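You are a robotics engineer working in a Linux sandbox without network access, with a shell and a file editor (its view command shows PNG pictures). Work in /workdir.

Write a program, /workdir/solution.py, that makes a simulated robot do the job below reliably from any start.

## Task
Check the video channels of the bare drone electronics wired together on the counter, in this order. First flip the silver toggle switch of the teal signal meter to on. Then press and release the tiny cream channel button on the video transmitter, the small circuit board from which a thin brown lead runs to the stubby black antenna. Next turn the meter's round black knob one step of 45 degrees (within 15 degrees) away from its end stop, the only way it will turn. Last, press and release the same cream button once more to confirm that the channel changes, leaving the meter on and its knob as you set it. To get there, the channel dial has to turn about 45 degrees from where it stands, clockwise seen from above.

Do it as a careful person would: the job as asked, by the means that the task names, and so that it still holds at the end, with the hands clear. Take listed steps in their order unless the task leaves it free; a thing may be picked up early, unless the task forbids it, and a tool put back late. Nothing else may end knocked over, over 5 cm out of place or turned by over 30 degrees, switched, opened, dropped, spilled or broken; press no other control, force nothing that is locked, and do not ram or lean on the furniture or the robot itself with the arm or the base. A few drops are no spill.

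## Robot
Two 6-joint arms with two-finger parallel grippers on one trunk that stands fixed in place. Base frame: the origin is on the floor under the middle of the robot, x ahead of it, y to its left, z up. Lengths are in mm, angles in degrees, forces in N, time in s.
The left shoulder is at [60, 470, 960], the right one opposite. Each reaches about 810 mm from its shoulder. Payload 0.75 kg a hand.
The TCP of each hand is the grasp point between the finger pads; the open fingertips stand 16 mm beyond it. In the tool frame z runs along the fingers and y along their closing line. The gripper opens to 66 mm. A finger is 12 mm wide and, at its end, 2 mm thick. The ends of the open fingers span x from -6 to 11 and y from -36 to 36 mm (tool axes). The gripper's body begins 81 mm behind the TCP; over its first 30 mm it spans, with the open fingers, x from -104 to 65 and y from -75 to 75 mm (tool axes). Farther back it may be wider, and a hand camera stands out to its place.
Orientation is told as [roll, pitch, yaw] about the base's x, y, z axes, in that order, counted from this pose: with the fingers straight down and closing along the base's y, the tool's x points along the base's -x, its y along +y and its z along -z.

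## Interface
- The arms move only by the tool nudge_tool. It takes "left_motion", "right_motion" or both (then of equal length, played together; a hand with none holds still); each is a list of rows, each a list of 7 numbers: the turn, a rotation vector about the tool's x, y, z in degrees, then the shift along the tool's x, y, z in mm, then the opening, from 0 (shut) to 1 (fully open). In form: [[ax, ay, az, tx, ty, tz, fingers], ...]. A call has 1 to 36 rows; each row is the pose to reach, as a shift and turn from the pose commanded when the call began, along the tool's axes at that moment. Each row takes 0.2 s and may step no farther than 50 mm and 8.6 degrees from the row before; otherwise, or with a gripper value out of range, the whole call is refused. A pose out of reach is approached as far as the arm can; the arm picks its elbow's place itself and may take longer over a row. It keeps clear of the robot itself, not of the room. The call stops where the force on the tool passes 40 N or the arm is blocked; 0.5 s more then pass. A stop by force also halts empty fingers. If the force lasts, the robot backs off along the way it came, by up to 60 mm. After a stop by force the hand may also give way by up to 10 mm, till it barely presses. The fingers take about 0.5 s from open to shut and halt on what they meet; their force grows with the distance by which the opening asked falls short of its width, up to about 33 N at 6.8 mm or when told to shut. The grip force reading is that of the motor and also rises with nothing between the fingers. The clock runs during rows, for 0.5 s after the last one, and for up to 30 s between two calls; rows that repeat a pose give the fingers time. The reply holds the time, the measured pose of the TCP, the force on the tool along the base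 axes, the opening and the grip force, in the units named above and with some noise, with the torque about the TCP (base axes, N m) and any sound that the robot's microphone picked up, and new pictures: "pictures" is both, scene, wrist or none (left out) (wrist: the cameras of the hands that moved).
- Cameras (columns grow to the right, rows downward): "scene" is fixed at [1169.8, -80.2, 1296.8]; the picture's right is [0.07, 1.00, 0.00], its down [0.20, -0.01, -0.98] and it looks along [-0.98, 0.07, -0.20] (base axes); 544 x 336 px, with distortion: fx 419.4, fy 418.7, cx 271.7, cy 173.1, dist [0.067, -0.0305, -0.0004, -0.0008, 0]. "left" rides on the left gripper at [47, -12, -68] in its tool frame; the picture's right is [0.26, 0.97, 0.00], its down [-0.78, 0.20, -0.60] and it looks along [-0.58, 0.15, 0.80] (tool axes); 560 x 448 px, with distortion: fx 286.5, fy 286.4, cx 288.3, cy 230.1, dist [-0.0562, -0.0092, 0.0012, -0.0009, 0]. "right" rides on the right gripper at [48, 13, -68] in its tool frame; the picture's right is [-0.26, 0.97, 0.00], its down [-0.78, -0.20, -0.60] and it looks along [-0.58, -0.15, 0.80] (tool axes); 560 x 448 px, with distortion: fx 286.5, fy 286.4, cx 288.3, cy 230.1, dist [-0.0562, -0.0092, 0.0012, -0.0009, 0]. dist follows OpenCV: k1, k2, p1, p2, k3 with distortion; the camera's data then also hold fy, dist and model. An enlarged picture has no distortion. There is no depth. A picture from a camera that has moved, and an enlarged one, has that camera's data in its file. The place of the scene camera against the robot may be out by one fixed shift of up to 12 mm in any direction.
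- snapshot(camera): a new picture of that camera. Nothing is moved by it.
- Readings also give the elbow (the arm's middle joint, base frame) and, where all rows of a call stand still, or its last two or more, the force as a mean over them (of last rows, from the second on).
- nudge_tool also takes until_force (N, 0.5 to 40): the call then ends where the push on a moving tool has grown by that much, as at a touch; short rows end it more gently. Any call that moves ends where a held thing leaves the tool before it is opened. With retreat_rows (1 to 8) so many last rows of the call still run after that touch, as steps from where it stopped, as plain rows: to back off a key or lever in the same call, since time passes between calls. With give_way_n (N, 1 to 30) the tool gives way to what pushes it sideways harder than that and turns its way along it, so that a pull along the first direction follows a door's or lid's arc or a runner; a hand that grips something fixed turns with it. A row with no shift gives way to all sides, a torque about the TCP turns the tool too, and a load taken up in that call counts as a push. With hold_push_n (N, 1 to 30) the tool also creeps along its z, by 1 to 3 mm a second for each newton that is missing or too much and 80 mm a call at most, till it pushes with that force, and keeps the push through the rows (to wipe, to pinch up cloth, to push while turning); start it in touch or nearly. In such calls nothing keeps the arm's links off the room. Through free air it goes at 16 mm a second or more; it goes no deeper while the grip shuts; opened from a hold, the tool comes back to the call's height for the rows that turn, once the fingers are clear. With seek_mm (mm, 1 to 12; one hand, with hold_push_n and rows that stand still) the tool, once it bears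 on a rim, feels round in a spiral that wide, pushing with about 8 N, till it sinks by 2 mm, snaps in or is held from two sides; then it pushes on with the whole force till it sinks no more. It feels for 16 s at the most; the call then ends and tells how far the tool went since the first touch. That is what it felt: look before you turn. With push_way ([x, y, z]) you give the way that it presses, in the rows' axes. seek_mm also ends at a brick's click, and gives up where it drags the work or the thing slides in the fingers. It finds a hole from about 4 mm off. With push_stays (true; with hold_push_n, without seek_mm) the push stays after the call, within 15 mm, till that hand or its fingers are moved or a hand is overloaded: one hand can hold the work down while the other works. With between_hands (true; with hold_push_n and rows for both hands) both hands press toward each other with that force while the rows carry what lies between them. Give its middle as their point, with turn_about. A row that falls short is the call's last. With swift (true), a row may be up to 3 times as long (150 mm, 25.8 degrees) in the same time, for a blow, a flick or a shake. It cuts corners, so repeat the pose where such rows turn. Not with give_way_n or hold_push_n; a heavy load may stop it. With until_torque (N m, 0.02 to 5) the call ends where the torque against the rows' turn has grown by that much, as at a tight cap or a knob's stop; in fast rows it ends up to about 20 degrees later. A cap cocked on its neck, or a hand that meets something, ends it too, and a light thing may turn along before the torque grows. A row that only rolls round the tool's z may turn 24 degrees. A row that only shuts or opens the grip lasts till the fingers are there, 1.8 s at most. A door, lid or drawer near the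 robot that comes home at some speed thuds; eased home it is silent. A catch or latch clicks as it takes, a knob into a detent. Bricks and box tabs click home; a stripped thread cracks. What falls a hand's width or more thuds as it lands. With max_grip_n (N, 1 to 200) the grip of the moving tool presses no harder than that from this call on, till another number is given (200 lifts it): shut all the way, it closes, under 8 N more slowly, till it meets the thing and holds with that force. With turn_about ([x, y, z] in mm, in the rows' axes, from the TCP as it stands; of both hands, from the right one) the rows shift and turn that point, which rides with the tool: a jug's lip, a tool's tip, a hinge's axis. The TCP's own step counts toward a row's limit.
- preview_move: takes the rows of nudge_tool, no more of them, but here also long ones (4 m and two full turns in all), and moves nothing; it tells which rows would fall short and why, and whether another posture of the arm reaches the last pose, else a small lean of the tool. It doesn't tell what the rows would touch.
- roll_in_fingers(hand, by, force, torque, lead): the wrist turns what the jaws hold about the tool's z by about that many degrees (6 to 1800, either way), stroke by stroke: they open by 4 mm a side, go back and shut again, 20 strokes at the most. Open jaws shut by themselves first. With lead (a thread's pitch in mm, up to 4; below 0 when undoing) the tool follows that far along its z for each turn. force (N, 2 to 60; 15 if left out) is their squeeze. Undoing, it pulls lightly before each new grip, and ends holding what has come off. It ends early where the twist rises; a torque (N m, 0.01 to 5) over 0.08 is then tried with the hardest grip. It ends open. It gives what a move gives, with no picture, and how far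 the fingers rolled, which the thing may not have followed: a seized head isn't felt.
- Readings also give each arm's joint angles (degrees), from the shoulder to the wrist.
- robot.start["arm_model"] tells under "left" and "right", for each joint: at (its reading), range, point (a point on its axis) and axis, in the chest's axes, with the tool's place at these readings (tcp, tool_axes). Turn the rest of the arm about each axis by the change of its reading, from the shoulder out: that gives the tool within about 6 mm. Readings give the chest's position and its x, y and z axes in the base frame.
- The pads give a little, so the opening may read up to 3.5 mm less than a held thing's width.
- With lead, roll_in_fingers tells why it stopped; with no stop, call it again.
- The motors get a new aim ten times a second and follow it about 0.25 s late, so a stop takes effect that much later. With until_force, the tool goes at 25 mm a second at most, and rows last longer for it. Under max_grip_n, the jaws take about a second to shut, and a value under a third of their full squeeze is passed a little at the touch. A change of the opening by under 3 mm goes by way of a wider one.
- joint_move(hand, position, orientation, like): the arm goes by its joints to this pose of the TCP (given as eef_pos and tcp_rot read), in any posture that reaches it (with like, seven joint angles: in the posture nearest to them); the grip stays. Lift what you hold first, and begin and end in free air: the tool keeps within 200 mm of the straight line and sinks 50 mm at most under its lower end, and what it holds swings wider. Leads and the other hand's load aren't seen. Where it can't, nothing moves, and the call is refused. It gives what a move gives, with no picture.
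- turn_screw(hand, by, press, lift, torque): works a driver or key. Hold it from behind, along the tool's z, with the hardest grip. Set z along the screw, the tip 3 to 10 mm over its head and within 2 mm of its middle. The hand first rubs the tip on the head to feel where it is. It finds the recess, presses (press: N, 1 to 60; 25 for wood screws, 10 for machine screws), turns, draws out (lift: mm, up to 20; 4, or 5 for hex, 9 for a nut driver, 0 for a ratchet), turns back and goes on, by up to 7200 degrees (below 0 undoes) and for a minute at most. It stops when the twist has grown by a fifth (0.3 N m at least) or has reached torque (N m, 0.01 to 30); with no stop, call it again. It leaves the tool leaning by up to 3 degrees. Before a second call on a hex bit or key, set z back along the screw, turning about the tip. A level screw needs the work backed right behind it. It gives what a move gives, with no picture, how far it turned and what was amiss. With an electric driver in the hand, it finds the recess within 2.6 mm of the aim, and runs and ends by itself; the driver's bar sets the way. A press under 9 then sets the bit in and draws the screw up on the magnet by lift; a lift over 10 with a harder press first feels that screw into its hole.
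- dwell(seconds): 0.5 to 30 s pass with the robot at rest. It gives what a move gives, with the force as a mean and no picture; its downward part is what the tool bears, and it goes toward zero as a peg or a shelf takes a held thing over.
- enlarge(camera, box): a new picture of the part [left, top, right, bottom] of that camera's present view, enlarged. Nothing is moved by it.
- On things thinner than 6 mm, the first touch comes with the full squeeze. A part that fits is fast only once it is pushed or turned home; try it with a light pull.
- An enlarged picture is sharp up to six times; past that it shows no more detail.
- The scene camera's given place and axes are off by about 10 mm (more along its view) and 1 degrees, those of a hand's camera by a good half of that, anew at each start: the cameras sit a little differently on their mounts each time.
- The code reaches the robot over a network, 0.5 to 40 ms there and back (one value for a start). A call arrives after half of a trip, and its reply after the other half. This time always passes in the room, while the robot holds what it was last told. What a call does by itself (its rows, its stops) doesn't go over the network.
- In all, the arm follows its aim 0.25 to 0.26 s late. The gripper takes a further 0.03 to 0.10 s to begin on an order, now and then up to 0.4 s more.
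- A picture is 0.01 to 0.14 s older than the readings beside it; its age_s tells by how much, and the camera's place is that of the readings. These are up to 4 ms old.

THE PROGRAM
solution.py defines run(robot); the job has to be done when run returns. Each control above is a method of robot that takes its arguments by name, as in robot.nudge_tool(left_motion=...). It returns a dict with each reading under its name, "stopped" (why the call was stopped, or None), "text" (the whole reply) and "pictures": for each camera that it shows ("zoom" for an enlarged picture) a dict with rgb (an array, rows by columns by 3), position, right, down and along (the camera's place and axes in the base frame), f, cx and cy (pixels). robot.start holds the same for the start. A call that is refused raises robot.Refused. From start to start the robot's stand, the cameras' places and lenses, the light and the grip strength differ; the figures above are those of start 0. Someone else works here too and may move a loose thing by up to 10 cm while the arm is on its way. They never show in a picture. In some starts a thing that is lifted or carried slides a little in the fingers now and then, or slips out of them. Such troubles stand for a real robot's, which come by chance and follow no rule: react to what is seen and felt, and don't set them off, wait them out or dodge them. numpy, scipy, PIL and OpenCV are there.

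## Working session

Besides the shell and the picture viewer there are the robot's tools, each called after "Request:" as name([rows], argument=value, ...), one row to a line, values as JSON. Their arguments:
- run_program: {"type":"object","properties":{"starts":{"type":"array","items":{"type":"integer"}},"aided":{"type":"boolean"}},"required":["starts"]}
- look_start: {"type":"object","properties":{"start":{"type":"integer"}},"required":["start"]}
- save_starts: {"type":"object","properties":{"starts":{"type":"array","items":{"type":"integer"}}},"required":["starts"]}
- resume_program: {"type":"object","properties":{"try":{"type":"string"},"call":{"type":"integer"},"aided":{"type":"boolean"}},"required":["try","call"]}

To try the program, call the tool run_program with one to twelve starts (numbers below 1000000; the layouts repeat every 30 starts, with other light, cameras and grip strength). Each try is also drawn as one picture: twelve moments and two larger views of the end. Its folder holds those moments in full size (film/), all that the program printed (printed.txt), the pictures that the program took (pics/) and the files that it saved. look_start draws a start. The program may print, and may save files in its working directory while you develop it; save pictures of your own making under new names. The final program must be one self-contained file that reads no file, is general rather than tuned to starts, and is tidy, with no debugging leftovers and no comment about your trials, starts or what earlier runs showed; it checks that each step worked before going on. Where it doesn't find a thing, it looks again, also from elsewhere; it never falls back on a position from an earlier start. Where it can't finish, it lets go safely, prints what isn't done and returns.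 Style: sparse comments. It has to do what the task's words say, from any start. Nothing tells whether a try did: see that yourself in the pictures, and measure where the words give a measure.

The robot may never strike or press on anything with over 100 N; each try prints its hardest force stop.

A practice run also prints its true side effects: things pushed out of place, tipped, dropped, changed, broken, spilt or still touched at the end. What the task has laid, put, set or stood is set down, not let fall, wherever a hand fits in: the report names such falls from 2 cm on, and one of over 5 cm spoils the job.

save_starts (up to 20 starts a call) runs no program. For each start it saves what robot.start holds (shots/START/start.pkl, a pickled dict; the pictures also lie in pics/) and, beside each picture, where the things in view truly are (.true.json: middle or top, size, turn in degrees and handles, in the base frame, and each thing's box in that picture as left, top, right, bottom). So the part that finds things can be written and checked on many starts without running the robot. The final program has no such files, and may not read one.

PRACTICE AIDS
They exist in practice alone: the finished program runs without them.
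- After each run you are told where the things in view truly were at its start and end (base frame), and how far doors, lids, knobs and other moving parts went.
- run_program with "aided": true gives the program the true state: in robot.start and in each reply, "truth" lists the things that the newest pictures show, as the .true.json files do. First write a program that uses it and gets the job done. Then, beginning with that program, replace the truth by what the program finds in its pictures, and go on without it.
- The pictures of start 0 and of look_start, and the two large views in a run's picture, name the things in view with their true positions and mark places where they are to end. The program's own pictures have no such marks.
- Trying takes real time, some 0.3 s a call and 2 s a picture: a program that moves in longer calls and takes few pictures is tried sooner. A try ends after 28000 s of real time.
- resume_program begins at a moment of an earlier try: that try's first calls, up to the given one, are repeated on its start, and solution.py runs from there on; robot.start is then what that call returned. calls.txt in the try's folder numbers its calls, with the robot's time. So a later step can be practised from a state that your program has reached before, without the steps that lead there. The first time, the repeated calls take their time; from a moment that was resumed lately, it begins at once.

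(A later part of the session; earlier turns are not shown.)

Request:
run_program(starts=[8,1], aided=true)

```text
start 8: the program crashed; ended at 218 s after 123 calls; force stops 0; side effects: video transmitter is still touched; vtx key is still touched; picture: runs/019_start8/film.png
truly, at the start (base frame, mm): channel dial middle [496.0, -38.0, 985.0], turned to -0.0 degrees (shut 0.0, open 180.0); third drone motor bell middle [450.0, 358.0, 950.0], turned to -0.0 degrees (shut 0.0, open 360.0); black battery lead middle [512.0, 456.0, 949.0]; battery pack middle [511.0, 505.0, 949.0], turned -87.0 degrees; red battery lead middle [518.0, 456.0, 949.0]; balance plug middle [509.0, 435.0, 942.0], turned -134.0 degrees; battery plug middle [518.0, 427.0, 943.0], turned 78.0 degrees; drone power socket middle [519.0, 421.0, 943.0], turned 78.0 degrees; motor leads middle [486.0, 331.0, 945.0]; black power lead middle [515.0, 386.0, 942.0]; speed controller board middle [524.0, 357.0, 946.0], turned -86.0 degrees; flight stack case lid middle [596.0, 425.0, 974.0], turned to -0.0 degrees (shut 0.0, open 170.0); flight stack case middle [604.0, 432.0, 973.0], turned -51.0 degrees; flight controller board middle [541.0, 280.0, 944.0], turned -84.0 degrees; first drone motor bell middle [594.0, 366.0, 947.0], turned to -0.0 degrees (shut 0.0, open 360.0); second drone motor bell middle [593.0, 318.0, 947.0], turned to 0.0 degrees (shut 0.0, open 360.0)
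truly, at the end (base frame, mm): channel dial middle [496.0, -38.0, 985.0], turned to -0.0 degrees (shut 0.0, open 180.0); receiver aerial middle [539.0, 187.0, 946.0], turned -80.0 degrees; video transmitter board middle [561.0, 195.0, 943.0], turned 47.0 degrees; aerial lead middle [537.0, 202.0, 944.0]; radio receiver middle [540.0, 224.0, 942.0], turned -93.0 degrees; antenna socket middle [589.0, 124.0, 947.0], turned -37.0 degrees; transmitter video wire middle [561.0, 240.0, 945.0]; transmitter control wire middle [556.0, 239.0, 943.0]; transmitter power wire middle [560.0, 241.0, 944.0]; stubby antenna middle [599.0, 102.0, 947.0], turned -37.0 degrees; flight controller board middle [545.0, 280.0, 944.0], turned -79.0 degrees; second drone motor bell middle [593.0, 318.0, 947.0], turned to 0.0 degrees (shut 0.0, open 360.0); video signal meter middle [520.0, -20.0, 992.0], turned -90.0 degrees; third drone motor bell middle [451.0, 358.0, 950.0], turned to 0.0 degrees (shut 0.0, open 360.0); flight stack case lid middle [596.0, 425.0, 974.0], turned to -0.0 degrees (shut 0.0, open 170.0); flight stack case middle [604.0, 432.0, 973.0], turned -51.0 degrees
truly, parts that move: channel dial turns from 0 (shut) to 180 (open) degrees: -0 at the start, -0 to -0 on the way, -0 at the end; third drone motor bell turns from 0 (shut) to 360 (open) degrees: -0 at the start, -0 to -0 on the way, 0 at the end; flight stack case lid turns from 0 (shut) to 170 (open) degrees: -0 at the start, -0 to -0 on the way, -0 at the end; first drone motor bell turns from 0 (shut) to 360 (open) degrees: -0 at the start, -0 to -0 on the way, -0 at the end; second drone motor bell turns from 0 (shut) to 360 (open) degrees: 0 at the start, 0 to 0 on the way, 0 at the end; throttle stick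 turns from -26 (shut) to 26 (open) degrees: -26 at the start, -26 to -26 on the way, -26 at the end; channel button slides from 0 (shut) to 0 (open) mm: -0 at the start, -0 to 0.5 on the way, -0 at the end
Traceback (most recent call last):
  File "solution.py", line 833, in run
    arm.dip([*np.arange(1.5, stroke, 1.5), stroke]);c1=heard();B.track(5);b=where();F1=B.frame.copy();q1=arm.joints;lag=(arm.aim-arm.sag-arm.joints)[1]
                                                               ~~~~~~~^^^
  File "solution.py", line 577, in track
    raise Lost(f"the {self.name} does not show where it was")
<run_path>.Lost: the transmitter does not show where it was

start 1: the program ran to its end; ended at 204 s after 127 calls; force stops 0; side effects: none; picture: runs/019_start1/film.png
truly, at the start (base frame, mm): meter power switch middle [443.0, 8.0, 987.0], turned to -18.0 degrees (shut -18.0, open 18.0); channel dial middle [446.0, -38.0, 985.0], turned to -0.0 degrees (shut 0.0, open 180.0); third drone motor bell middle [400.0, 358.0, 950.0], turned to -0.0 degrees (shut 0.0, open 360.0); black battery lead middle [462.0, 456.0, 949.0]; battery pack middle [461.0, 505.0, 949.0], turned -87.0 degrees; red battery lead middle [468.0, 456.0, 949.0]; balance plug middle [459.0, 435.0, 942.0], turned -134.0 degrees; motor leads middle [432.0, 354.0, 946.0]; battery plug middle [468.0, 427.0, 943.0], turned 78.0 degrees; drone power socket middle [469.0, 421.0, 943.0], turned 78.0 degrees; black power lead middle [465.0, 386.0, 942.0]; fourth drone motor bell middle [411.0, 308.0, 947.0], turned to 0.2 degrees (shut 0.0, open 360.0); motor leads middle [436.0, 331.0, 945.0]; red power lead middle [477.0, 387.0, 942.0]; speed controller board middle [474.0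, 357.0, 946.0], turned -86.0 degrees; flight stack case lid middle [546.0, 425.0, 974.0], turned to -0.0 degrees (shut 0.0, open 170.0)
truly, at the end (base frame, mm): meter power switch middle [443.0, 8.0, 987.0], turned to -18.0 degrees (shut -18.0, open 18.0); channel button middle [508.0, 178.0, 945.0], slid to -0.0 (shut 0.0, open 0.0); channel dial middle [446.0, -38.0, 985.0], turned to -0.0 degrees (shut 0.0, open 180.0); third drone motor bell middle [400.0, 358.0, 950.0], turned to -0.0 degrees (shut 0.0, open 360.0); black battery lead middle [462.0, 456.0, 949.0]; battery pack middle [461.0, 505.0, 949.0], turned -87.0 degrees; red battery lead middle [468.0, 456.0, 949.0]; motor leads middle [432.0, 354.0, 946.0]; battery plug middle [468.0, 427.0, 943.0], turned 78.0 degrees; drone power socket middle [469.0, 421.0, 943.0], turned 78.0 degrees; fourth drone motor bell middle [411.0, 308.0, 947.0], turned to 0.2 degrees (shut 0.0, open 360.0); motor leads middle [436.0, 331.0, 945.0]; red power lead middle [477.0, 387.0, 942.0]; speed controller board middle [474.0, 357.0, 946.0], turned -96.0 degrees; flight stack case lid middle [546.0, 425.0, 974.0], turned to -0.0 degrees (shut 0.0, open 170.0); flight stack case middle [554.0, 432.0, 973.0], turned -51.0 degrees
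truly, parts that move: meter power switch turns from -18 (shut) to 18 (open) degrees: -18 at the start, -18 to -18 on the way, -18 at the end; channel dial turns from 0 (shut) to 180 (open) degrees: -0 at the start, -0 to -0 on the way, -0 at the end; third drone motor bell turns from 0 (shut) to 360 (open) degrees: -0 at the start, -0 to -0 on the way, -0 at the end; fourth drone motor bell turns from 0 (shut) to 360 (open) degrees: 0.2 at the start, 0.2 to 0.2 on the way, 0.2 at the end; flight stack case lid turns from 0 (shut) to 170 (open) degrees: -0 at the start, -0 to -0 on the way, -0 at the end; first drone motor bell turns from 0 (shut) to 360 (open) degrees: -0 at the start, -0 to -0 on the way, -0 at the end; second drone motor bell turns from 0 (shut) to 360 (open) degrees: 0 at the start, 0 to 0 on the way, 0 at the end; channel button slides from 0 (shut) to 0 (open) mm: -0 at the start, -0 to 0.5 on the way, -0 at the end
```

```bash
cd /workdir && for d in runs/019*; do echo $d; grep 'PRESS' $d/log.txt; done
```

```text
runs/019_start1
PRESS 7 clicks 1 0 lamps 3 4 before [-0.18 -1.34  7.34] down [-0.24 -0.45 -0.07] tilt [-0.3  0.1 -0.3] moved [ 0.3  0.2 -0.2] dq [ 0.   1.3 -1.  -0.2  0.6  0. ] lag 1.43
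PRESS 4 clicks 1 0 lamps 4 1 before [-1.11 -0.81  6.74] down [-0.23 -0.24  0.09] tilt [0.6 0.4 0.1] moved [-0.  -0.  -0.3] dq [ 0.   1.  -0.5  0.   0.1  0. ] lag 0.98
PRESS 7 clicks 1 1 lamps 1 2 before [-0.67 -0.88  4.2 ] down [-0.05 -0.47  0.12] tilt [-0.4  0.8  0. ] moved [ 0.1  0.4 -0.4] dq [-0.   0.7 -0.4 -0.   0.1 -0. ] lag 1.50
PRESS 4 clicks 1 0 lamps 2 3 before [ 0.52 -0.13  7.38] down [ 0.15 -0.32  0.22] tilt [ 0.1  0.5 -0. ] moved [ 0.7  0.6 -0.4] dq [-0.   1.2 -0.8  0.   0.5 -0. ] lag 1.04
PRESS 7 clicks 1 0 lamps 3 4 before [-0.05  0.39  7.6 ] down [0.27 0.63 0.12] tilt [-0.4  0.6 -0.1] moved [-0.2  0.2 -0.5] dq [-0.   0.7  0.2  0.  -0.3 -0. ] lag 1.49
PRESS 4 clicks 1 0 lamps 4 1 before [0.74 0.73 7.68] down [0.1  0.31 0.12] tilt [0.8 0.4 0.1] moved [ 0.1  0.3 -0.3] dq [-0.   0.9 -0.1  0.   0.2 -0. ] lag 1.50
PRESS 7 clicks 1 0 lamps 1 2 before [-0.44 -0.09  7.84] down [0.76 0.78 0.16] tilt [ 0.5  0.1 -0. ] moved [-0.5  0.2 -0.1] dq [-0.   0.9 -0.1 -0.  -0.2 -0. ] lag 1.16
PRESS 4 clicks 1 0 lamps 2 3 before [0.29 0.36 5.52] down [0.61 0.58 0.05] tilt [ 0.3  0.1 -0. ] moved [-0.5 -0.2 -0.1] dq [-0.   0.6 -0.1  0.   0.1 -0. ] lag 1.41
runs/019_start8
PRESS 7 clicks 1 0 lamps 3 4 before [-0.75 -0.6   4.63] down [-0.4  -0.23  0.05] tilt [-0.3  0.4 -0.1] moved [-0.   0.2 -0.2] dq [-0.   0.7 -0.5  0.1  0.2 -0.1] lag 1.49
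PRESS 4 clicks 1 0 lamps 4 1 before [ 0.29 -0.08  5.93] down [-0.23  0.33  0.22] tilt [0.4 0.  0.1] moved [-0.   0.4 -0.3] dq [-0.   1.  -0.7 -0.1  0.6 -0. ] lag 1.16
PRESS 7 clicks 1 0 lamps 1 2 before [-0.56 -0.01  3.5 ] down [0.05 0.49 0.32] tilt [0.2 0.4 0.1] moved [ 0.1  0.4 -0.3] dq [-0.   0.7 -0.5 -0.   0.2  0.1] lag 1.62
PRESS 4 clicks 1 0 lamps 2 3 before [ 0.62 -0.2   7.74] down [ 0.75 -0.12  0.37] tilt [0.1 0.1 0. ] moved [ 0.2  0.3 -0.1] dq [ 0.   0.9 -0.4  0.   0.1  0. ] lag 1.21
PRESS 7 clicks 1 0 lamps 3 4 before [-0.38  0.33  7.42] down [-0.1   0.47  0.28] tilt [-0.1  0.6  0.1] moved [-0.2  0.5 -0.5] dq [-0.   0.8 -0.  -0.  -0.2  0.1] lag 1.77
PRESS 4 clicks 1 0 lamps 4 1 before [-0.41 -0.28  6.04] down [-0.11 -0.12  0.38] tilt [-0.   0.7  0.2] moved [-0.1 -0.  -0.4] dq [ 0.1  0.5  0.2 -0.1 -0.4  0.1] lag 1.67
```

```bash
cd /workdir && cat build.sh && cat p1_geom.py
```

```text
cat p1_geom.py p2_arm.py p3_things.py > dev.py
grep -v '#D$' dev.py | sed -e :a -e '/^\n*$/{$d;N;ba' -e '}' > final.py
cp ${1:-dev}.py solution.py; python3 -c "import solution"
"""Switches the meter on, presses the channel button, turns the knob one step and presses again.

Lengths are in mm, angles in degrees, and poses are 4 x 4 matrices.
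"""
from collections import namedtuple
from contextlib import suppress
from itertools import chain

import cv2
import numpy as np
from numpy.linalg import inv, norm
from scipy.ndimage import gaussian_filter1d, map_coordinates
from scipy.optimize import least_squares
from scipy.spatial.transform import Rotation

# The fingers end in a blade that runs along the tool's x.
TIP = np.array([2.5, 0.0, 16.0])
BLADE_HALF, BLADE_THICK = 5.0, 1.7
FULL_OPENING = 66.0
FINGERS_DOWN = np.diag([-1.0, 1.0, -1.0])
# Per joint: how far its aim must lead to keep it sliding, and the wiggle that frees it.
FRICTION = np.array([0.1, 1.1, 0.4, 0.2, 0.2, 0.2])
WIGGLE = np.array([0.45, 0.0, 1.1, 0.8, 0.8, 0.8])
SHOULDER = np.eye(6)[1]

# Places that cover what the arms can reach, the middle first, and the camera's distance from what it looks at.
LOOKOUTS = [(x, y) for x in (480, 330, 630) for y in (0, 180, -180, 360, -360, 540, -540)]
FAR_VIEW, NEAR_VIEW = 280, 225
TRIES = 6

Mark = namedtuple("Mark", "kind x y z half_x half_y")

# The meter's frame: the middle of its face, with x from OFF to ON.
METER_SIZE = (120.0, 100.0, 34.0)
SWITCH = np.array([-23.0, 28.3, 0.0])
LEVER_OFF, LEVER_ON = (Mark("disc", SWITCH[0] + throw, SWITCH[1], 21.2, 2.7, 2.7) for throw in (-6.5, 6.5))
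KNOB = np.array([-24.0, -18.0, 0.0])
KNOB_RADIUS, KNOB_TOP, KNOB_STEP = 11.8, 16.2, 45
DISPLAY = Mark("display", 24.2, 0, 0.4, 14.9, 38)
METER_MARKS = (
    [Mark("disc", x, y, 0.3, 2, 2) for x in (-55, 55) for y in (-45, 45)]
    + [Mark("corner", DISPLAY.x + (DISPLAY.half_x - 2) * i, (DISPLAY.half_y - 2) * j, DISPLAY.z, 2.1 * i, 2.1 * j)
       for i in (-1, 1) for j in (-1, 1)]
    + [Mark("bar", x, y, 0, 1.15, half) for x, y, half in (
        (-37.0, 28.3, 3.1), (-8.8, 28.2, 2.2), (-24.0, 2.35, 2), (-7.3, -7.85, 2),
        (-7.3, -28.15, 2), (-24.0, -38.3, 2), (-44.25, -17.75, 7.4))]
    + [Mark("bar", 48.2, 0.15, 0, 1.8, 26.4)])

# The transmitter's frame: the top of its button, with x toward the antenna.
BUTTON_HEIGHT = 6.0
RING_NEAR = Mark("ring", -0.92, -5.38, -2.2, 2.65, 2.65)
RING_FAR = Mark("ring", -31.0, -5.38, -2.2, 2.65, 2.65)
POWER_LAMP = Mark("halo", -3.83, -3.5, -2.1, 1.3, 1.3)
CHANNEL_LAMPS = [(-3.75, y, -2.0) for y in (2.2, 0.9, -0.35, -1.6)]
BARE_BOARD = (-4.1, -7.3, -2.2)
BOARD_MARKS = (
    [RING_NEAR, RING_FAR, POWER_LAMP, Mark("bar", 0, 0, -1.4, 1.5, 2.2), Mark("ring", -8.6, 3.0, 0.2, 1, 1),
     Mark("bar", -14.45, 3.0, 0.2, 0.85, 7.9)]
    + [Mark("bar", x, 2.85, 0.2, 0.47, half) for x, half in ((-18.1, 2.05), (-21.1, 1.8), (-22.6, 1.45))]
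    + [Mark("bar", -32.65, y, -2.1, 1.25, 0.85) for y in (1.6, 4.1, 6.6)]
    + [Mark("corner", -15.97 + 7.88 * i, 3 + 7.8 * j, 0.1, 1.25 * i, 1.25 * j) for i in (-1, 1) for j in (-1, 1)])


class Failed(Exception):
    """A step that cannot be finished."""


class Lost(Exception):
    """The thing is no longer where it was last seen, or the hand did not get there."""


def pose(rotation=np.eye(3), position=(0, 0, 0)):
    out = np.eye(4)
    out[:3, :3], out[:3, 3] = rotation, position
    return out


def turn(*vector):
    return Rotation.from_rotvec(vector, degrees=True).as_matrix()


def turn_vector(rotation):
    return Rotation.from_matrix(rotation).as_rotvec(degrees=True)


def offset(six):
    return pose(turn(*six[:3]), six[3:])


def swing(vector, pivot):
    return pose(turn(*vector), pivot - turn(*vector) @ pivot)


def raised(frame, height):
    return pose(position=(0, 0, height)) @ frame


def apply(frame, points):
    return np.asarray(points, float) @ frame[:3, :3].T + frame[:3, 3]


def heading(vector):
    return np.degrees(np.arctan2(vector[1], vector[0]))


def wrap(angle):
    return (angle + 180) % 360 - 180


def levelled(frame):
    return pose(turn(0, 0, heading(frame[:3, 0])), frame[:3, 3])


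def way_to(goal, hand):
    return np.append(turn_vector(goal[:3, :3] @ hand[:3, :3].T), apply(goal, TIP) - apply(hand, TIP))


def miss(goal, hand):
    """How far the fingertips are off, along the goal's axes."""
    return apply(inv(goal) @ hand, TIP) - TIP


def blur(image, sigma):
    return cv2.GaussianBlur(image.astype(np.float32), (0, 0), sigma)


def grid(half_x, half_y, per_mm):
    i, j = int(half_x * per_mm), int(half_y * per_mm)
    return np.mgrid[-i:i + 1, -j:j + 1] / per_mm


def given_camera(picture):
    axes = np.column_stack([picture["right"], picture["down"], picture["along"]])
    return pose(Rotation.from_matrix(axes).as_matrix(), picture["position"])


class View:
    """A picture with the pose of its camera."""

    def __init__(self, picture, camera):
        self.rgb = np.ascontiguousarray(picture["rgb"], np.float32)
        self.size = np.array(self.rgb.shape[1::-1])
        self.camera = camera
        self.focal = np.array([picture["f"], picture.get("fy", picture["f"])])
        self.centre = np.array([picture["cx"], picture["cy"]]) - 0.5
        self.dist = np.array(picture.get("dist", np.zeros(5)), float)

    def project(self, points, frame=np.eye(4)):
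        local = apply(inv(self.camera) @ frame, points)
        x, y = (local[..., k] / np.maximum(local[..., 2], 1) for k in (0, 1))
        k1, k2, p1, p2, k3 = self.dist
        r = np.minimum(x * x + y * y, 2.5)
        gain = 1 + r * (k1 + r * (k2 + r * k3))
        bent = [x * gain + 2 * p1 * x * y + p2 * (r + 2 * x * x), y * gain + 2 * p2 * x * y + p1 * (r + 2 * y * y)]
        return self.centre + self.focal * np.stack(bent, -1)

    def rays(self, pixels):
        bent = (np.reshape(pixels, (-1, 1, 2)) - self.centre) / self.focal
        straight = cv2.undistortPoints(bent, np.eye(3), self.dist).reshape(-1, 2)
        return np.column_stack([straight, np.ones(len(straight))]) @ self.camera[:3, :3].T

    def at_height(self, pixel, z):
        ray = self.rays(pixel)[0]
        return self.camera[:3, 3] + ray * (z - self.camera[2, 3]) / min(ray[2], -1e-3)

    def shows(self, pixels):
        return ((pixels > 3) & (pixels < self.size - 4)).all(-1)

    def flatten(self, frame, x, y, z=0.0):
        """The picture as it lies on a plane of the frame."""
        pixels = self.project(np.stack([x, y, np.full_like(x, z)], -1), frame)
        return cv2.remap(self.rgb, pixels.astype(np.float32), None, cv2.INTER_LINEAR)


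def finger_outline(opening, camera_y):
    """Points on the fingers' silhouette, and its direction there, in the tool frame."""
    points, directions = [], []
    for side in (-1, 1):
        mirror = np.array([1, side, 1])
        outer = TIP + (BLADE_HALF, opening / 2 + BLADE_THICK, 0)
        inner = TIP + (-BLADE_HALF, opening / 2 - 0.08, 0)
        edges = [(outer, (0.2, 0.45, -1), np.linspace(3, 30, 20))]
        if side * camera_y < opening / 2 - 3:
            edges += [(inner, (-0.358, 0.1, -1), np.linspace(2, 40, 20)), (inner, (1, 0, 0), np.linspace(2.5, 7.5, 5))]
        for start, direction, steps in edges:
            points += list((start + np.outer(steps, direction)) * mirror)
            directions += [direction * mirror] * len(steps)
    return np.array(points), np.array(directions)


def rough_mount(view, opening):
    """The camera's place in the tool frame, from the two dark fingertips."""
    grey = view.rgb.mean(2)
    count, labels, stats, _ = cv2.connectedComponentsWithStats(np.uint8(grey < 0.4 * np.percentile(grey, 70)))
    tips = {}
    for label in 1 + np.argsort(-stats[1:, cv2.CC_STAT_AREA])[:2]:
        rays = view.rays(np.argwhere(labels == label)[:, ::-1])
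        rays = rays[rays[:, 2] > 0.3]
        if len(rays):
            rays /= rays[:, 2:]
            side = np.sign(rays[:, 1].mean())
            tips[side] = rays[np.argmax(rays[:, 0] - 0.3 * side * rays[:, 1])]
    if len(tips) < 2:
        return view.camera[:3, 3]
    depth = (opening + BLADE_THICK) / max(tips[1][1] - tips[-1][1], 0.1)
    return TIP + (BLADE_HALF, 0, 0) - depth * (tips[1] + tips[-1]) / 2


def nearest_edges(view, points, directions, search):
    pixels = view.project(points)
    normals = (view.project(points + 0.1 * directions) - pixels)[:, ::-1] * (1, -1)
    normals /= norm(normals, axis=1, keepdims=True)
    lines = pixels[:, None] + np.arange(-search, search, 0.1)[:, None] * normals[:, None]
    grey = blur(view.rgb.mean(2), 0.8)
    ahead, behind = (map_coordinates(grey, (lines + side * normals[:, None]).T[::-1], mode="nearest").T
                     for side in (1, -1))
    contrast = abs(ahead - behind)
    clear = (contrast.max(1) > 20) & view.shows(pixels)
    return points[clear], lines[np.arange(len(lines)), contrast.argmax(1)][clear], normals[clear]


def fit_mount(shots, nominal):
    """The camera's true pose in the tool frame, from (opening, picture) pairs, the widest first."""
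    start = pose(nominal[:3, :3], rough_mount(View(shots[0][1], nominal), shots[0][0]))
    views = [View(picture, start) for _, picture in shots]
    six = np.zeros(6)

    def misfit(six):
        for view in views:
            view.camera = start @ offset(six)
        gaps = [((view.project(points) - found) * normals).sum(1) for view, (points, found, normals) in zip(views, edges)]
        return np.concatenate(gaps + [0.3 * six[:3]])

    for search in (12, 8, 4, 3):
        mount = start @ offset(six)
        edges = [nearest_edges(View(picture, mount), *finger_outline(opening, mount[1, 3]), search)
                 for opening, picture in shots]
        if sum(len(points) for points, _, _ in edges) < 90:
            return None
        fit = least_squares(misfit, six, loss="soft_l1", f_scale=0.3)
        six = fit.x
    dbg('mount', (start @ offset(six))[:3, 3], turn_vector((start @ offset(six))[:3, :3] @ nominal[:3, :3].T), np.percentile(abs(fit.fun), 75), len(fit.fun))  #D
    return start @ offset(six) if np.percentile(abs(fit.fun), 75) < 0.7 else None


def greenness(rgb):
    return rgb[..., 1] - np.maximum(rgb[..., 0], rgb[..., 2])


def match_mark(view, frame, mark, search, per_mm):
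    """How well the mark fits at each shift from its expected place."""
    margin = 5 / per_mm
    half_x, half_y = (np.floor((np.abs(mark[4:]) + margin) * per_mm) + 0.01) / per_mm
    x, y = grid(half_x, half_y, per_mm)
    u, v = x / mark.half_x, y / mark.half_y
    radius = np.hypot(u, v)
    shapes = {"disc": radius < 1, "bar": (abs(u) < 1) & (abs(v) < 1), "corner": (u > 1) | (v > 1)}
    shape = shapes.get(mark.kind, (radius < 1) & (radius > 0.5))
    x, y = grid(half_x + search, half_y + search, per_mm)
    rgb = view.flatten(frame, x + mark.x, y + mark.y, mark.z)
    image = {"halo": greenness(rgb), "corner": rgb[..., 1]}.get(mark.kind, rgb[..., 0])
    return cv2.matchTemplate(blur(image, 1.6), blur(shape, 2.0), cv2.TM_CCOEFF_NORMED)


def find_mark(view, frame, mark, search, per_mm):
    """The mark's shift from its expected place, or None."""
    if not view.shows(view.project(mark[1:4], frame)):
        return None
    score = match_mark(view, frame, mark, search, per_mm)
    i, j = np.unravel_index(score.argmax(), score.shape)
    if score[i, j] < 0.6 or not (0 < i < score.shape[0] - 1 and 0 < j < score.shape[1] - 1):
        return None
    between = [(a - c) / (2 * (a - 2 * b + c) - 1e-9) for a, b, c in (score[i - 1:i + 2, j], score[i, j - 1:j + 2])]
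    return np.append((np.add((i, j), between) - (np.array(score.shape) - 1) / 2) / per_mm, 0)


def slack(score, pixels):
    return cv2.dilate(np.maximum(score, 0), cv2.getStructuringElement(cv2.MORPH_ELLIPSE, (2 * pixels + 1,) * 2))


def best_shift(score, per_mm):
    peak = np.array(np.unravel_index(score.argmax(), score.shape))
    return np.append((peak - (np.array(score.shape) - 1) / 2) / per_mm, 0)


def fit_marks(view, frame, marks, search, per_mm):
    """The frame moved so that its marks lie on the picture, and the marks that agree with it."""
    together = sum(slack(match_mark(view, frame, mark, search, per_mm), 10) ** 2 for mark in marks)
    start = frame = frame @ pose(position=best_shift(blur(together, 4), per_mm))
    scale = per_mm * norm(view.camera[:3, 3] - frame[:3, 3]) / view.focal[0]

    def misfit(six):
        gaps = scale * (view.project(points, start @ offset(six)) - pixels)
        return np.concatenate([gaps.ravel(), 0.25 * six[:3], 0.05 * six[3:]])

    for span in (16, 8, 5):
        shifts = {mark: find_mark(view, frame, mark, span / per_mm, per_mm) for mark in marks}
        seen = [mark for mark in marks if shifts[mark] is not None]
        if len(seen) < 4:
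            return frame, []
        points = np.array([mark[1:4] for mark in seen])
        pixels = view.project(points + [shifts[mark] for mark in seen], frame)
        fit = least_squares(misfit, np.zeros(6), loss="soft_l1", f_scale=0.8)
        frame = start @ offset(fit.x)
    fit_marks.last = (seen, pixels, fit.fun[:-6].reshape(-1, 2))  #D
    if norm(fit.x[:3]) > 15:
        return start, []
    return frame, [mark for mark, gap in zip(seen, fit.fun[:-6].reshape(-1, 2)) if norm(gap) < 2.5]


def tealness(rgb):
    return rgb[..., 1] - rgb[..., 0] - np.maximum(rgb[..., 2] - rgb[..., 1], 0)


def goldness(rgb):
    return np.minimum(rgb[..., 0], 1.3 * rgb[..., 1]) - rgb[..., 2]


def spot_meter(view, near):
    """The likeliest rough frame of the meter: a teal face with the display and the knob left out."""
    per_mm, best = 0.4, (-1, None)
    x, y = grid(80, 80, per_mm)
    shapes = {}
    for yaw in range(0, 360, 5):
        u, v, _ = np.moveaxis(np.stack([x, y, 0 * x], -1) @ turn(0, 0, yaw), -1, 0)
        face = (abs(u) < METER_SIZE[0] / 2) & (abs(v) < METER_SIZE[1] / 2)
        display = (abs(u - DISPLAY.x) < DISPLAY.half_x) & (abs(v) < DISPLAY.half_y)
        shapes[yaw] = blur(face & ~display & (np.hypot(u - KNOB[0], v - KNOB[1]) > KNOB_RADIUS), 1)
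    for height in range(-30, 61, 15):
        plane = pose(position=near + (0, 0, height))
        image = blur(tealness(view.flatten(plane, *grid(280, 280, per_mm))), 1)
        for yaw, shape in shapes.items():
            score = cv2.matchTemplate(image, shape, cv2.TM_CCOEFF_NORMED)
            score *= cv2.matchTemplate(image, shape, cv2.TM_CCOEFF) > 8 * shape.var() * shape.size
            if score.max() > best[0]:
                best = score.max(), plane @ pose(turn(0, 0, yaw), best_shift(score, per_mm))
    dbg('spot_meter', best[0], best[1][:3, 3], heading(best[1][:3, 0]))  #D
    return [best[1]] if best[0] > 0.45 else []


def spot_boards(view, near, radius, count):
    """The likeliest rough frames of the transmitter: two gold rings, with a green lamp beside one."""
    per_mm = 2
    plane = pose(position=near)
    rgb = view.flatten(plane, *grid(radius, radius, per_mm), RING_NEAR.z)
    gold, green = goldness(rgb) + rgb[..., 0], greenness(rgb)
    ring = np.hypot(*grid(3.5, 3.5, per_mm)) / RING_NEAR.half_x
    ring = blur((ring < 1) & (ring > 0.5), 1)
    rings = slack(np.pad(cv2.matchTemplate(gold, ring, cv2.TM_CCOEFF_NORMED), len(ring) // 2) - 0.25, 3)
    lamps = slack(np.minimum(cv2.morphologyEx(blur(green, 1), cv2.MORPH_TOPHAT, np.ones((9, 9))) / 25, 1), 2)

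    def seen_from_button(image, mark, yaw):
        x, y, _ = turn(0, 0, yaw) @ mark[1:4] * per_mm
        return cv2.warpAffine(image, np.float32([[1, 0, -y], [0, 1, -x]]), image.shape[::-1])

    best, yaws = np.zeros_like(gold), np.zeros_like(gold)
    for yaw in range(0, 360, 4):
        score = blur(seen_from_button(rings, RING_NEAR, yaw) * seen_from_button(rings, RING_FAR, yaw)
                     * seen_from_button(lamps, POWER_LAMP, yaw), 2)
        yaws[score > best] = yaw
        best = np.maximum(best, score)
    frames = []
    for _ in range(count):
        row, column = np.unravel_index(best.argmax(), best.shape)
        frames.append(plane @ pose(turn(0, 0, yaws[row, column]), best_shift(best, per_mm)))
        dbg('spot_board %.2f' % (best.max() ** (1 / 3)), frames[-1][:3, 3], wrap(yaws[row, column]))  #D
        cv2.circle(best, (int(column), int(row)), 6 * per_mm, 0, -1)
    return frames
```

```bash
cd /workdir && cat p2_arm.py
```

```text
class Arm:
    """One arm. `pose` and `joints` are its readings, `aim` the joint angles last commanded."""

    def __init__(self, robot, side):
        self.robot, self.side = robot, side
        model = robot.start["arm_model"][side]
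        chest = pose(np.transpose(robot.start["chest axes"]), robot.start["chest position"])
        used = [k for k, axis in enumerate(model["axis"]) if norm(axis) > 0.5]
        self.points = apply(chest, model["point"])[used]
        self.axes = [axis / norm(axis) for axis in np.array(model["axis"])[used] @ chest[:3, :3].T]
        self.rest_joints = self.joints = self.aim = np.array(model["at"])[used]
        self.rest = self.pose = self.reported_pose(robot.start)
        self.shoulder = self.points[1]
        self.wrist = apply(inv(self.rest), self.points[4])
        self.reach = 0.96 * (norm(self.points[2] - self.shoulder) + norm(self.points[4] - self.points[2]))
        self.sag = np.zeros(6)
        self.opening = self.width = FULL_OPENING
        self.clicks = 0
        self.lens = robot.start["pictures"][side]
        self.mount = None

    def reported_pose(self, reply):
        rotation = Rotation.from_euler("xyz", reply[self.side + "_tcp_rot"], degrees=True).as_matrix()
        return pose(rotation @ FINGERS_DOWN, reply[self.side + "_eef_pos"])

    def forward(self, joints):
        """The tool's pose at these joint angles, and its Jacobian (turn, then shift of the fingertips)."""
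        frame, axes, points = np.eye(4), [], []
        for axis, point, angle in zip(self.axes, self.points, joints - self.rest_joints):
            axes.append(frame[:3, :3] @ axis)
            points.append(apply(frame, point))
            frame = frame @ swing(axis * angle, point)
        frame = frame @ self.rest
        return frame, np.hstack([axes, np.radians(np.cross(axes, apply(frame, TIP) - points))]).T

    def solve(self, goal, joints):
        for _ in range(40):
            frame, jacobian = self.forward(joints)
            error = way_to(goal, frame)
            if abs(error).max() < 1e-3:
                break
            change = np.linalg.solve(jacobian.T @ jacobian + 1e-4 * np.eye(6), jacobian.T @ error)
            joints = joints + change * min(1, 10 / abs(change).max())
        return joints

    def bearing(self, point):
        return heading(point - self.shoulder)

    def reaches(self, goal):
        return norm(apply(goal, self.wrist) - self.shoulder) < self.reach

    def reaching(self, point, yaw, held=TIP, lean=0.0, toward=None):
        """The tool pose that puts `held` at the point, leaning no more than the reach asks for."""
        toward = self.bearing(point) if toward is None else toward
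        for angle in np.arange(lean, 65):
            rotation = turn(0, 0, toward) @ turn(0, -angle, 0) @ turn(0, 0, yaw - toward) @ FINGERS_DOWN
            goal = pose(rotation, point - rotation @ held)
            if self.reaches(goal):
                return goal
        raise Lost("it is out of reach")

    def play(self, path, **options):
        for first in range(0, len(path), 36):
            part = path[first:first + 36]
            back = inv(self.forward(self.aim)[0])
            steps = [back @ self.forward(joints)[0] for joints in part]
            rows = [[*turn_vector(step[:3, :3]), *step[:3, 3], self.opening / FULL_OPENING] for step in steps]
            reply = self.robot.nudge_tool(**{self.side + "_motion": np.round(rows, 4).tolist()}, **options)
            self.pose = self.reported_pose(reply)
            self.joints = self.solve(self.pose, part[-1])
            self.aim = self.joints if reply["stopped"] else part[-1]
            self.width = reply[self.side + "_width"]
            self.clicks += "click" in reply["text"]
            self.reply = reply  #D
            extra = [l for l in reply['text'].split('\n') if not l.startswith(('left_', 'right_', 'chest', 'clock', 'left joints', 'right joints'))]  #D
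            if extra: dbg('   !!', reply['clock'], extra)  #D
            if reply["stopped"]:
                raise Lost(f"the arm was stopped ({reply['stopped']})")

    def posture(self, frame):
        """Position, lean and yaw of a tool pose; blending these never winds the wrist past its stops."""
        lean = Rotation.align_vectors([frame[:3, 2]], [(0, 0, -1)])[0]
        bearing = self.bearing(apply(frame, self.wrist))
        yaw = bearing + wrap(heading(-lean.inv().apply(frame[:3, 0])) - bearing)
        return np.concatenate([frame[:3, 3], lean.as_rotvec(degrees=True), [yaw]])

    def glide(self, path):
        """Follows the poses with each joint's aim ahead by its friction, and learns the sag at their end."""
        joints, lead, rows = self.joints, 0, []
        for frame in path:
            before, joints = joints, self.solve(frame, joints)
            lead = np.clip(lead + 8 * (joints - before), -FRICTION, FRICTION)
            rows.append(joints + self.sag + lead)
        self.play([self.joints + self.sag] + rows + rows[-1:] * 3 + [joints + self.sag] * 2)
        self.sag = np.clip(self.sag + 0.5 * (joints - self.joints), -1.5, 1.5)

    def move(self, goal, step=25.0):
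        start, end = self.posture(self.pose), self.posture(goal)
        change = end - start
        count = int(max(norm(change[:3]) / step, (norm(change[3:6]) + abs(change[6])) / 6)) + 1
        self.glide([pose(turn(*blend[3:6]) @ turn(0, 0, blend[6]) @ FINGERS_DOWN, blend[:3])
                    for blend in np.linspace(start, end, count + 1)[1:]])

    def trim(self, goal):
        """Sets the fingertips finely: the sticky shoulder stands still and a fading wiggle frees the other joints."""
        jacobian = self.forward(self.joints)[1] * (1 - SHOULDER)
        weights = np.repeat([0.3, 1], 3)
        change = np.linalg.lstsq(jacobian * weights[:, None], way_to(goal, self.pose) * weights, rcond=1e-3)[0]
        joints = self.joints + change
        wiggle = WIGGLE * (1, 1, 1, -np.sign(jacobian[3:, 3] @ jacobian[3:, 0]), -1, 1)
        shares = [0] + [(1 - k / 26) * (-1) ** k for k in range(24)] + [0, 0]
        self.play([joints + self.sag + wiggle * share for share in shares])
        self.sag = np.clip(self.sag + 0.5 * (joints - self.joints), -1.5, 1.5)

    def place(self, goal, tolerance):
        """Brings the fingertips to the goal by the readings; the tolerance is along the goal's axes."""
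        for _ in range(7):
            error = miss(goal, self.pose)
            askew = norm(way_to(goal, self.pose)[:3]) > 5
            dbg('   place', error, way_to(goal, self.pose)[:3], self.sag)  #D
            if askew or norm(error) > 9:
                self.move(goal, 5)
            elif (abs(error) > tolerance).any():
                self.trim(goal)
            else:
                return

    def dip(self, depths):
        """Lowers the aim by the shoulder alone, so the fingertips keep their place over the counter."""
        rate = self.forward(self.joints)[1][5] @ SHOULDER
        self.play([self.aim - SHOULDER * depth / rate for depth in depths])

    def grip(self, opening, **options):
        self.opening = opening
        self.play([self.aim] * 3, **options)

    def rise(self):
        """Takes the fingertips straight up to travelling height, leaning the hand if the reach asks for it."""
        tip, height = apply(self.pose, TIP), apply(self.rest, TIP)[2] - 60
        if tip[2] < height - 10:
            across = turn(0, 0, self.bearing(tip)) @ (0, -1, 0)
            goals = [raised(swing(across * angle, tip) @ self.pose, height - tip[2]) for angle in range(60)]
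            self.move(next(filter(self.reaches, goals), goals[-1]), 15)

    def travel(self, goal):
        self.rise()
        self.opening = FULL_OPENING
        self.move(goal)

    def park(self):
        if norm(self.pose[:3, 3] - self.rest[:3, 3]) > 30:
            self.travel(self.rest)

    def calibrate(self):
        """Finds where the camera really sits, from the fingers' outline against the bright room."""
        for yaw, lean in ((0, 80), (0, 68), (20, 80), (-20, 80)):
            self.travel(pose(turn(0, 0, yaw) @ turn(0, -lean, 0) @ FINGERS_DOWN,
                             self.shoulder + turn(0, 0, yaw) @ (380, 0, 300)))
            shots = []
            for opening in (FULL_OPENING / 4, FULL_OPENING):
                self.grip(opening)
                self.grip(opening)
                shots.insert(0, (self.width, self.snapshot()))
            self.mount = fit_mount(shots, inv(self.rest) @ given_camera(self.lens))
            if self.mount is not None:
                return
        raise Failed(f"the {self.side} camera does not show its fingers clearly")

    def snapshot(self):
        return self.robot.snapshot(camera=self.side)["pictures"][self.side]

    def look(self, point, radius):
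        """A new picture, enlarged to this radius round the point where that is worth it."""
        camera = self.pose @ self.mount
        lens = View(self.lens, camera)
        share = max(radius * lens.focal[1] / norm(point - camera[:3, 3]) / lens.size[1], 1 / 12)
        if share > 0.35:
            return View(self.snapshot(), camera)
        half = lens.size * share
        middle = np.clip(lens.project(point), half, lens.size - half)
        box = [int(value) for value in (*(middle - half), *(middle + half))]
        return View(self.robot.enlarge(camera=self.side, box=box)["pictures"]["zoom"], camera)

    def overlook(self, point, distance, spin):
        """Holds the camera above the point, which then shows between the open fingers."""
        if self.mount is None:
            self.calibrate()
        eye = self.mount[:3, 3]
        sight = TIP + (12, 0, 0) - eye
        yaw = self.bearing(point) + (spin if self.side == "left" else -spin)
        self.travel(self.reaching(point, yaw, eye + distance * sight / norm(sight), lean=15))
```

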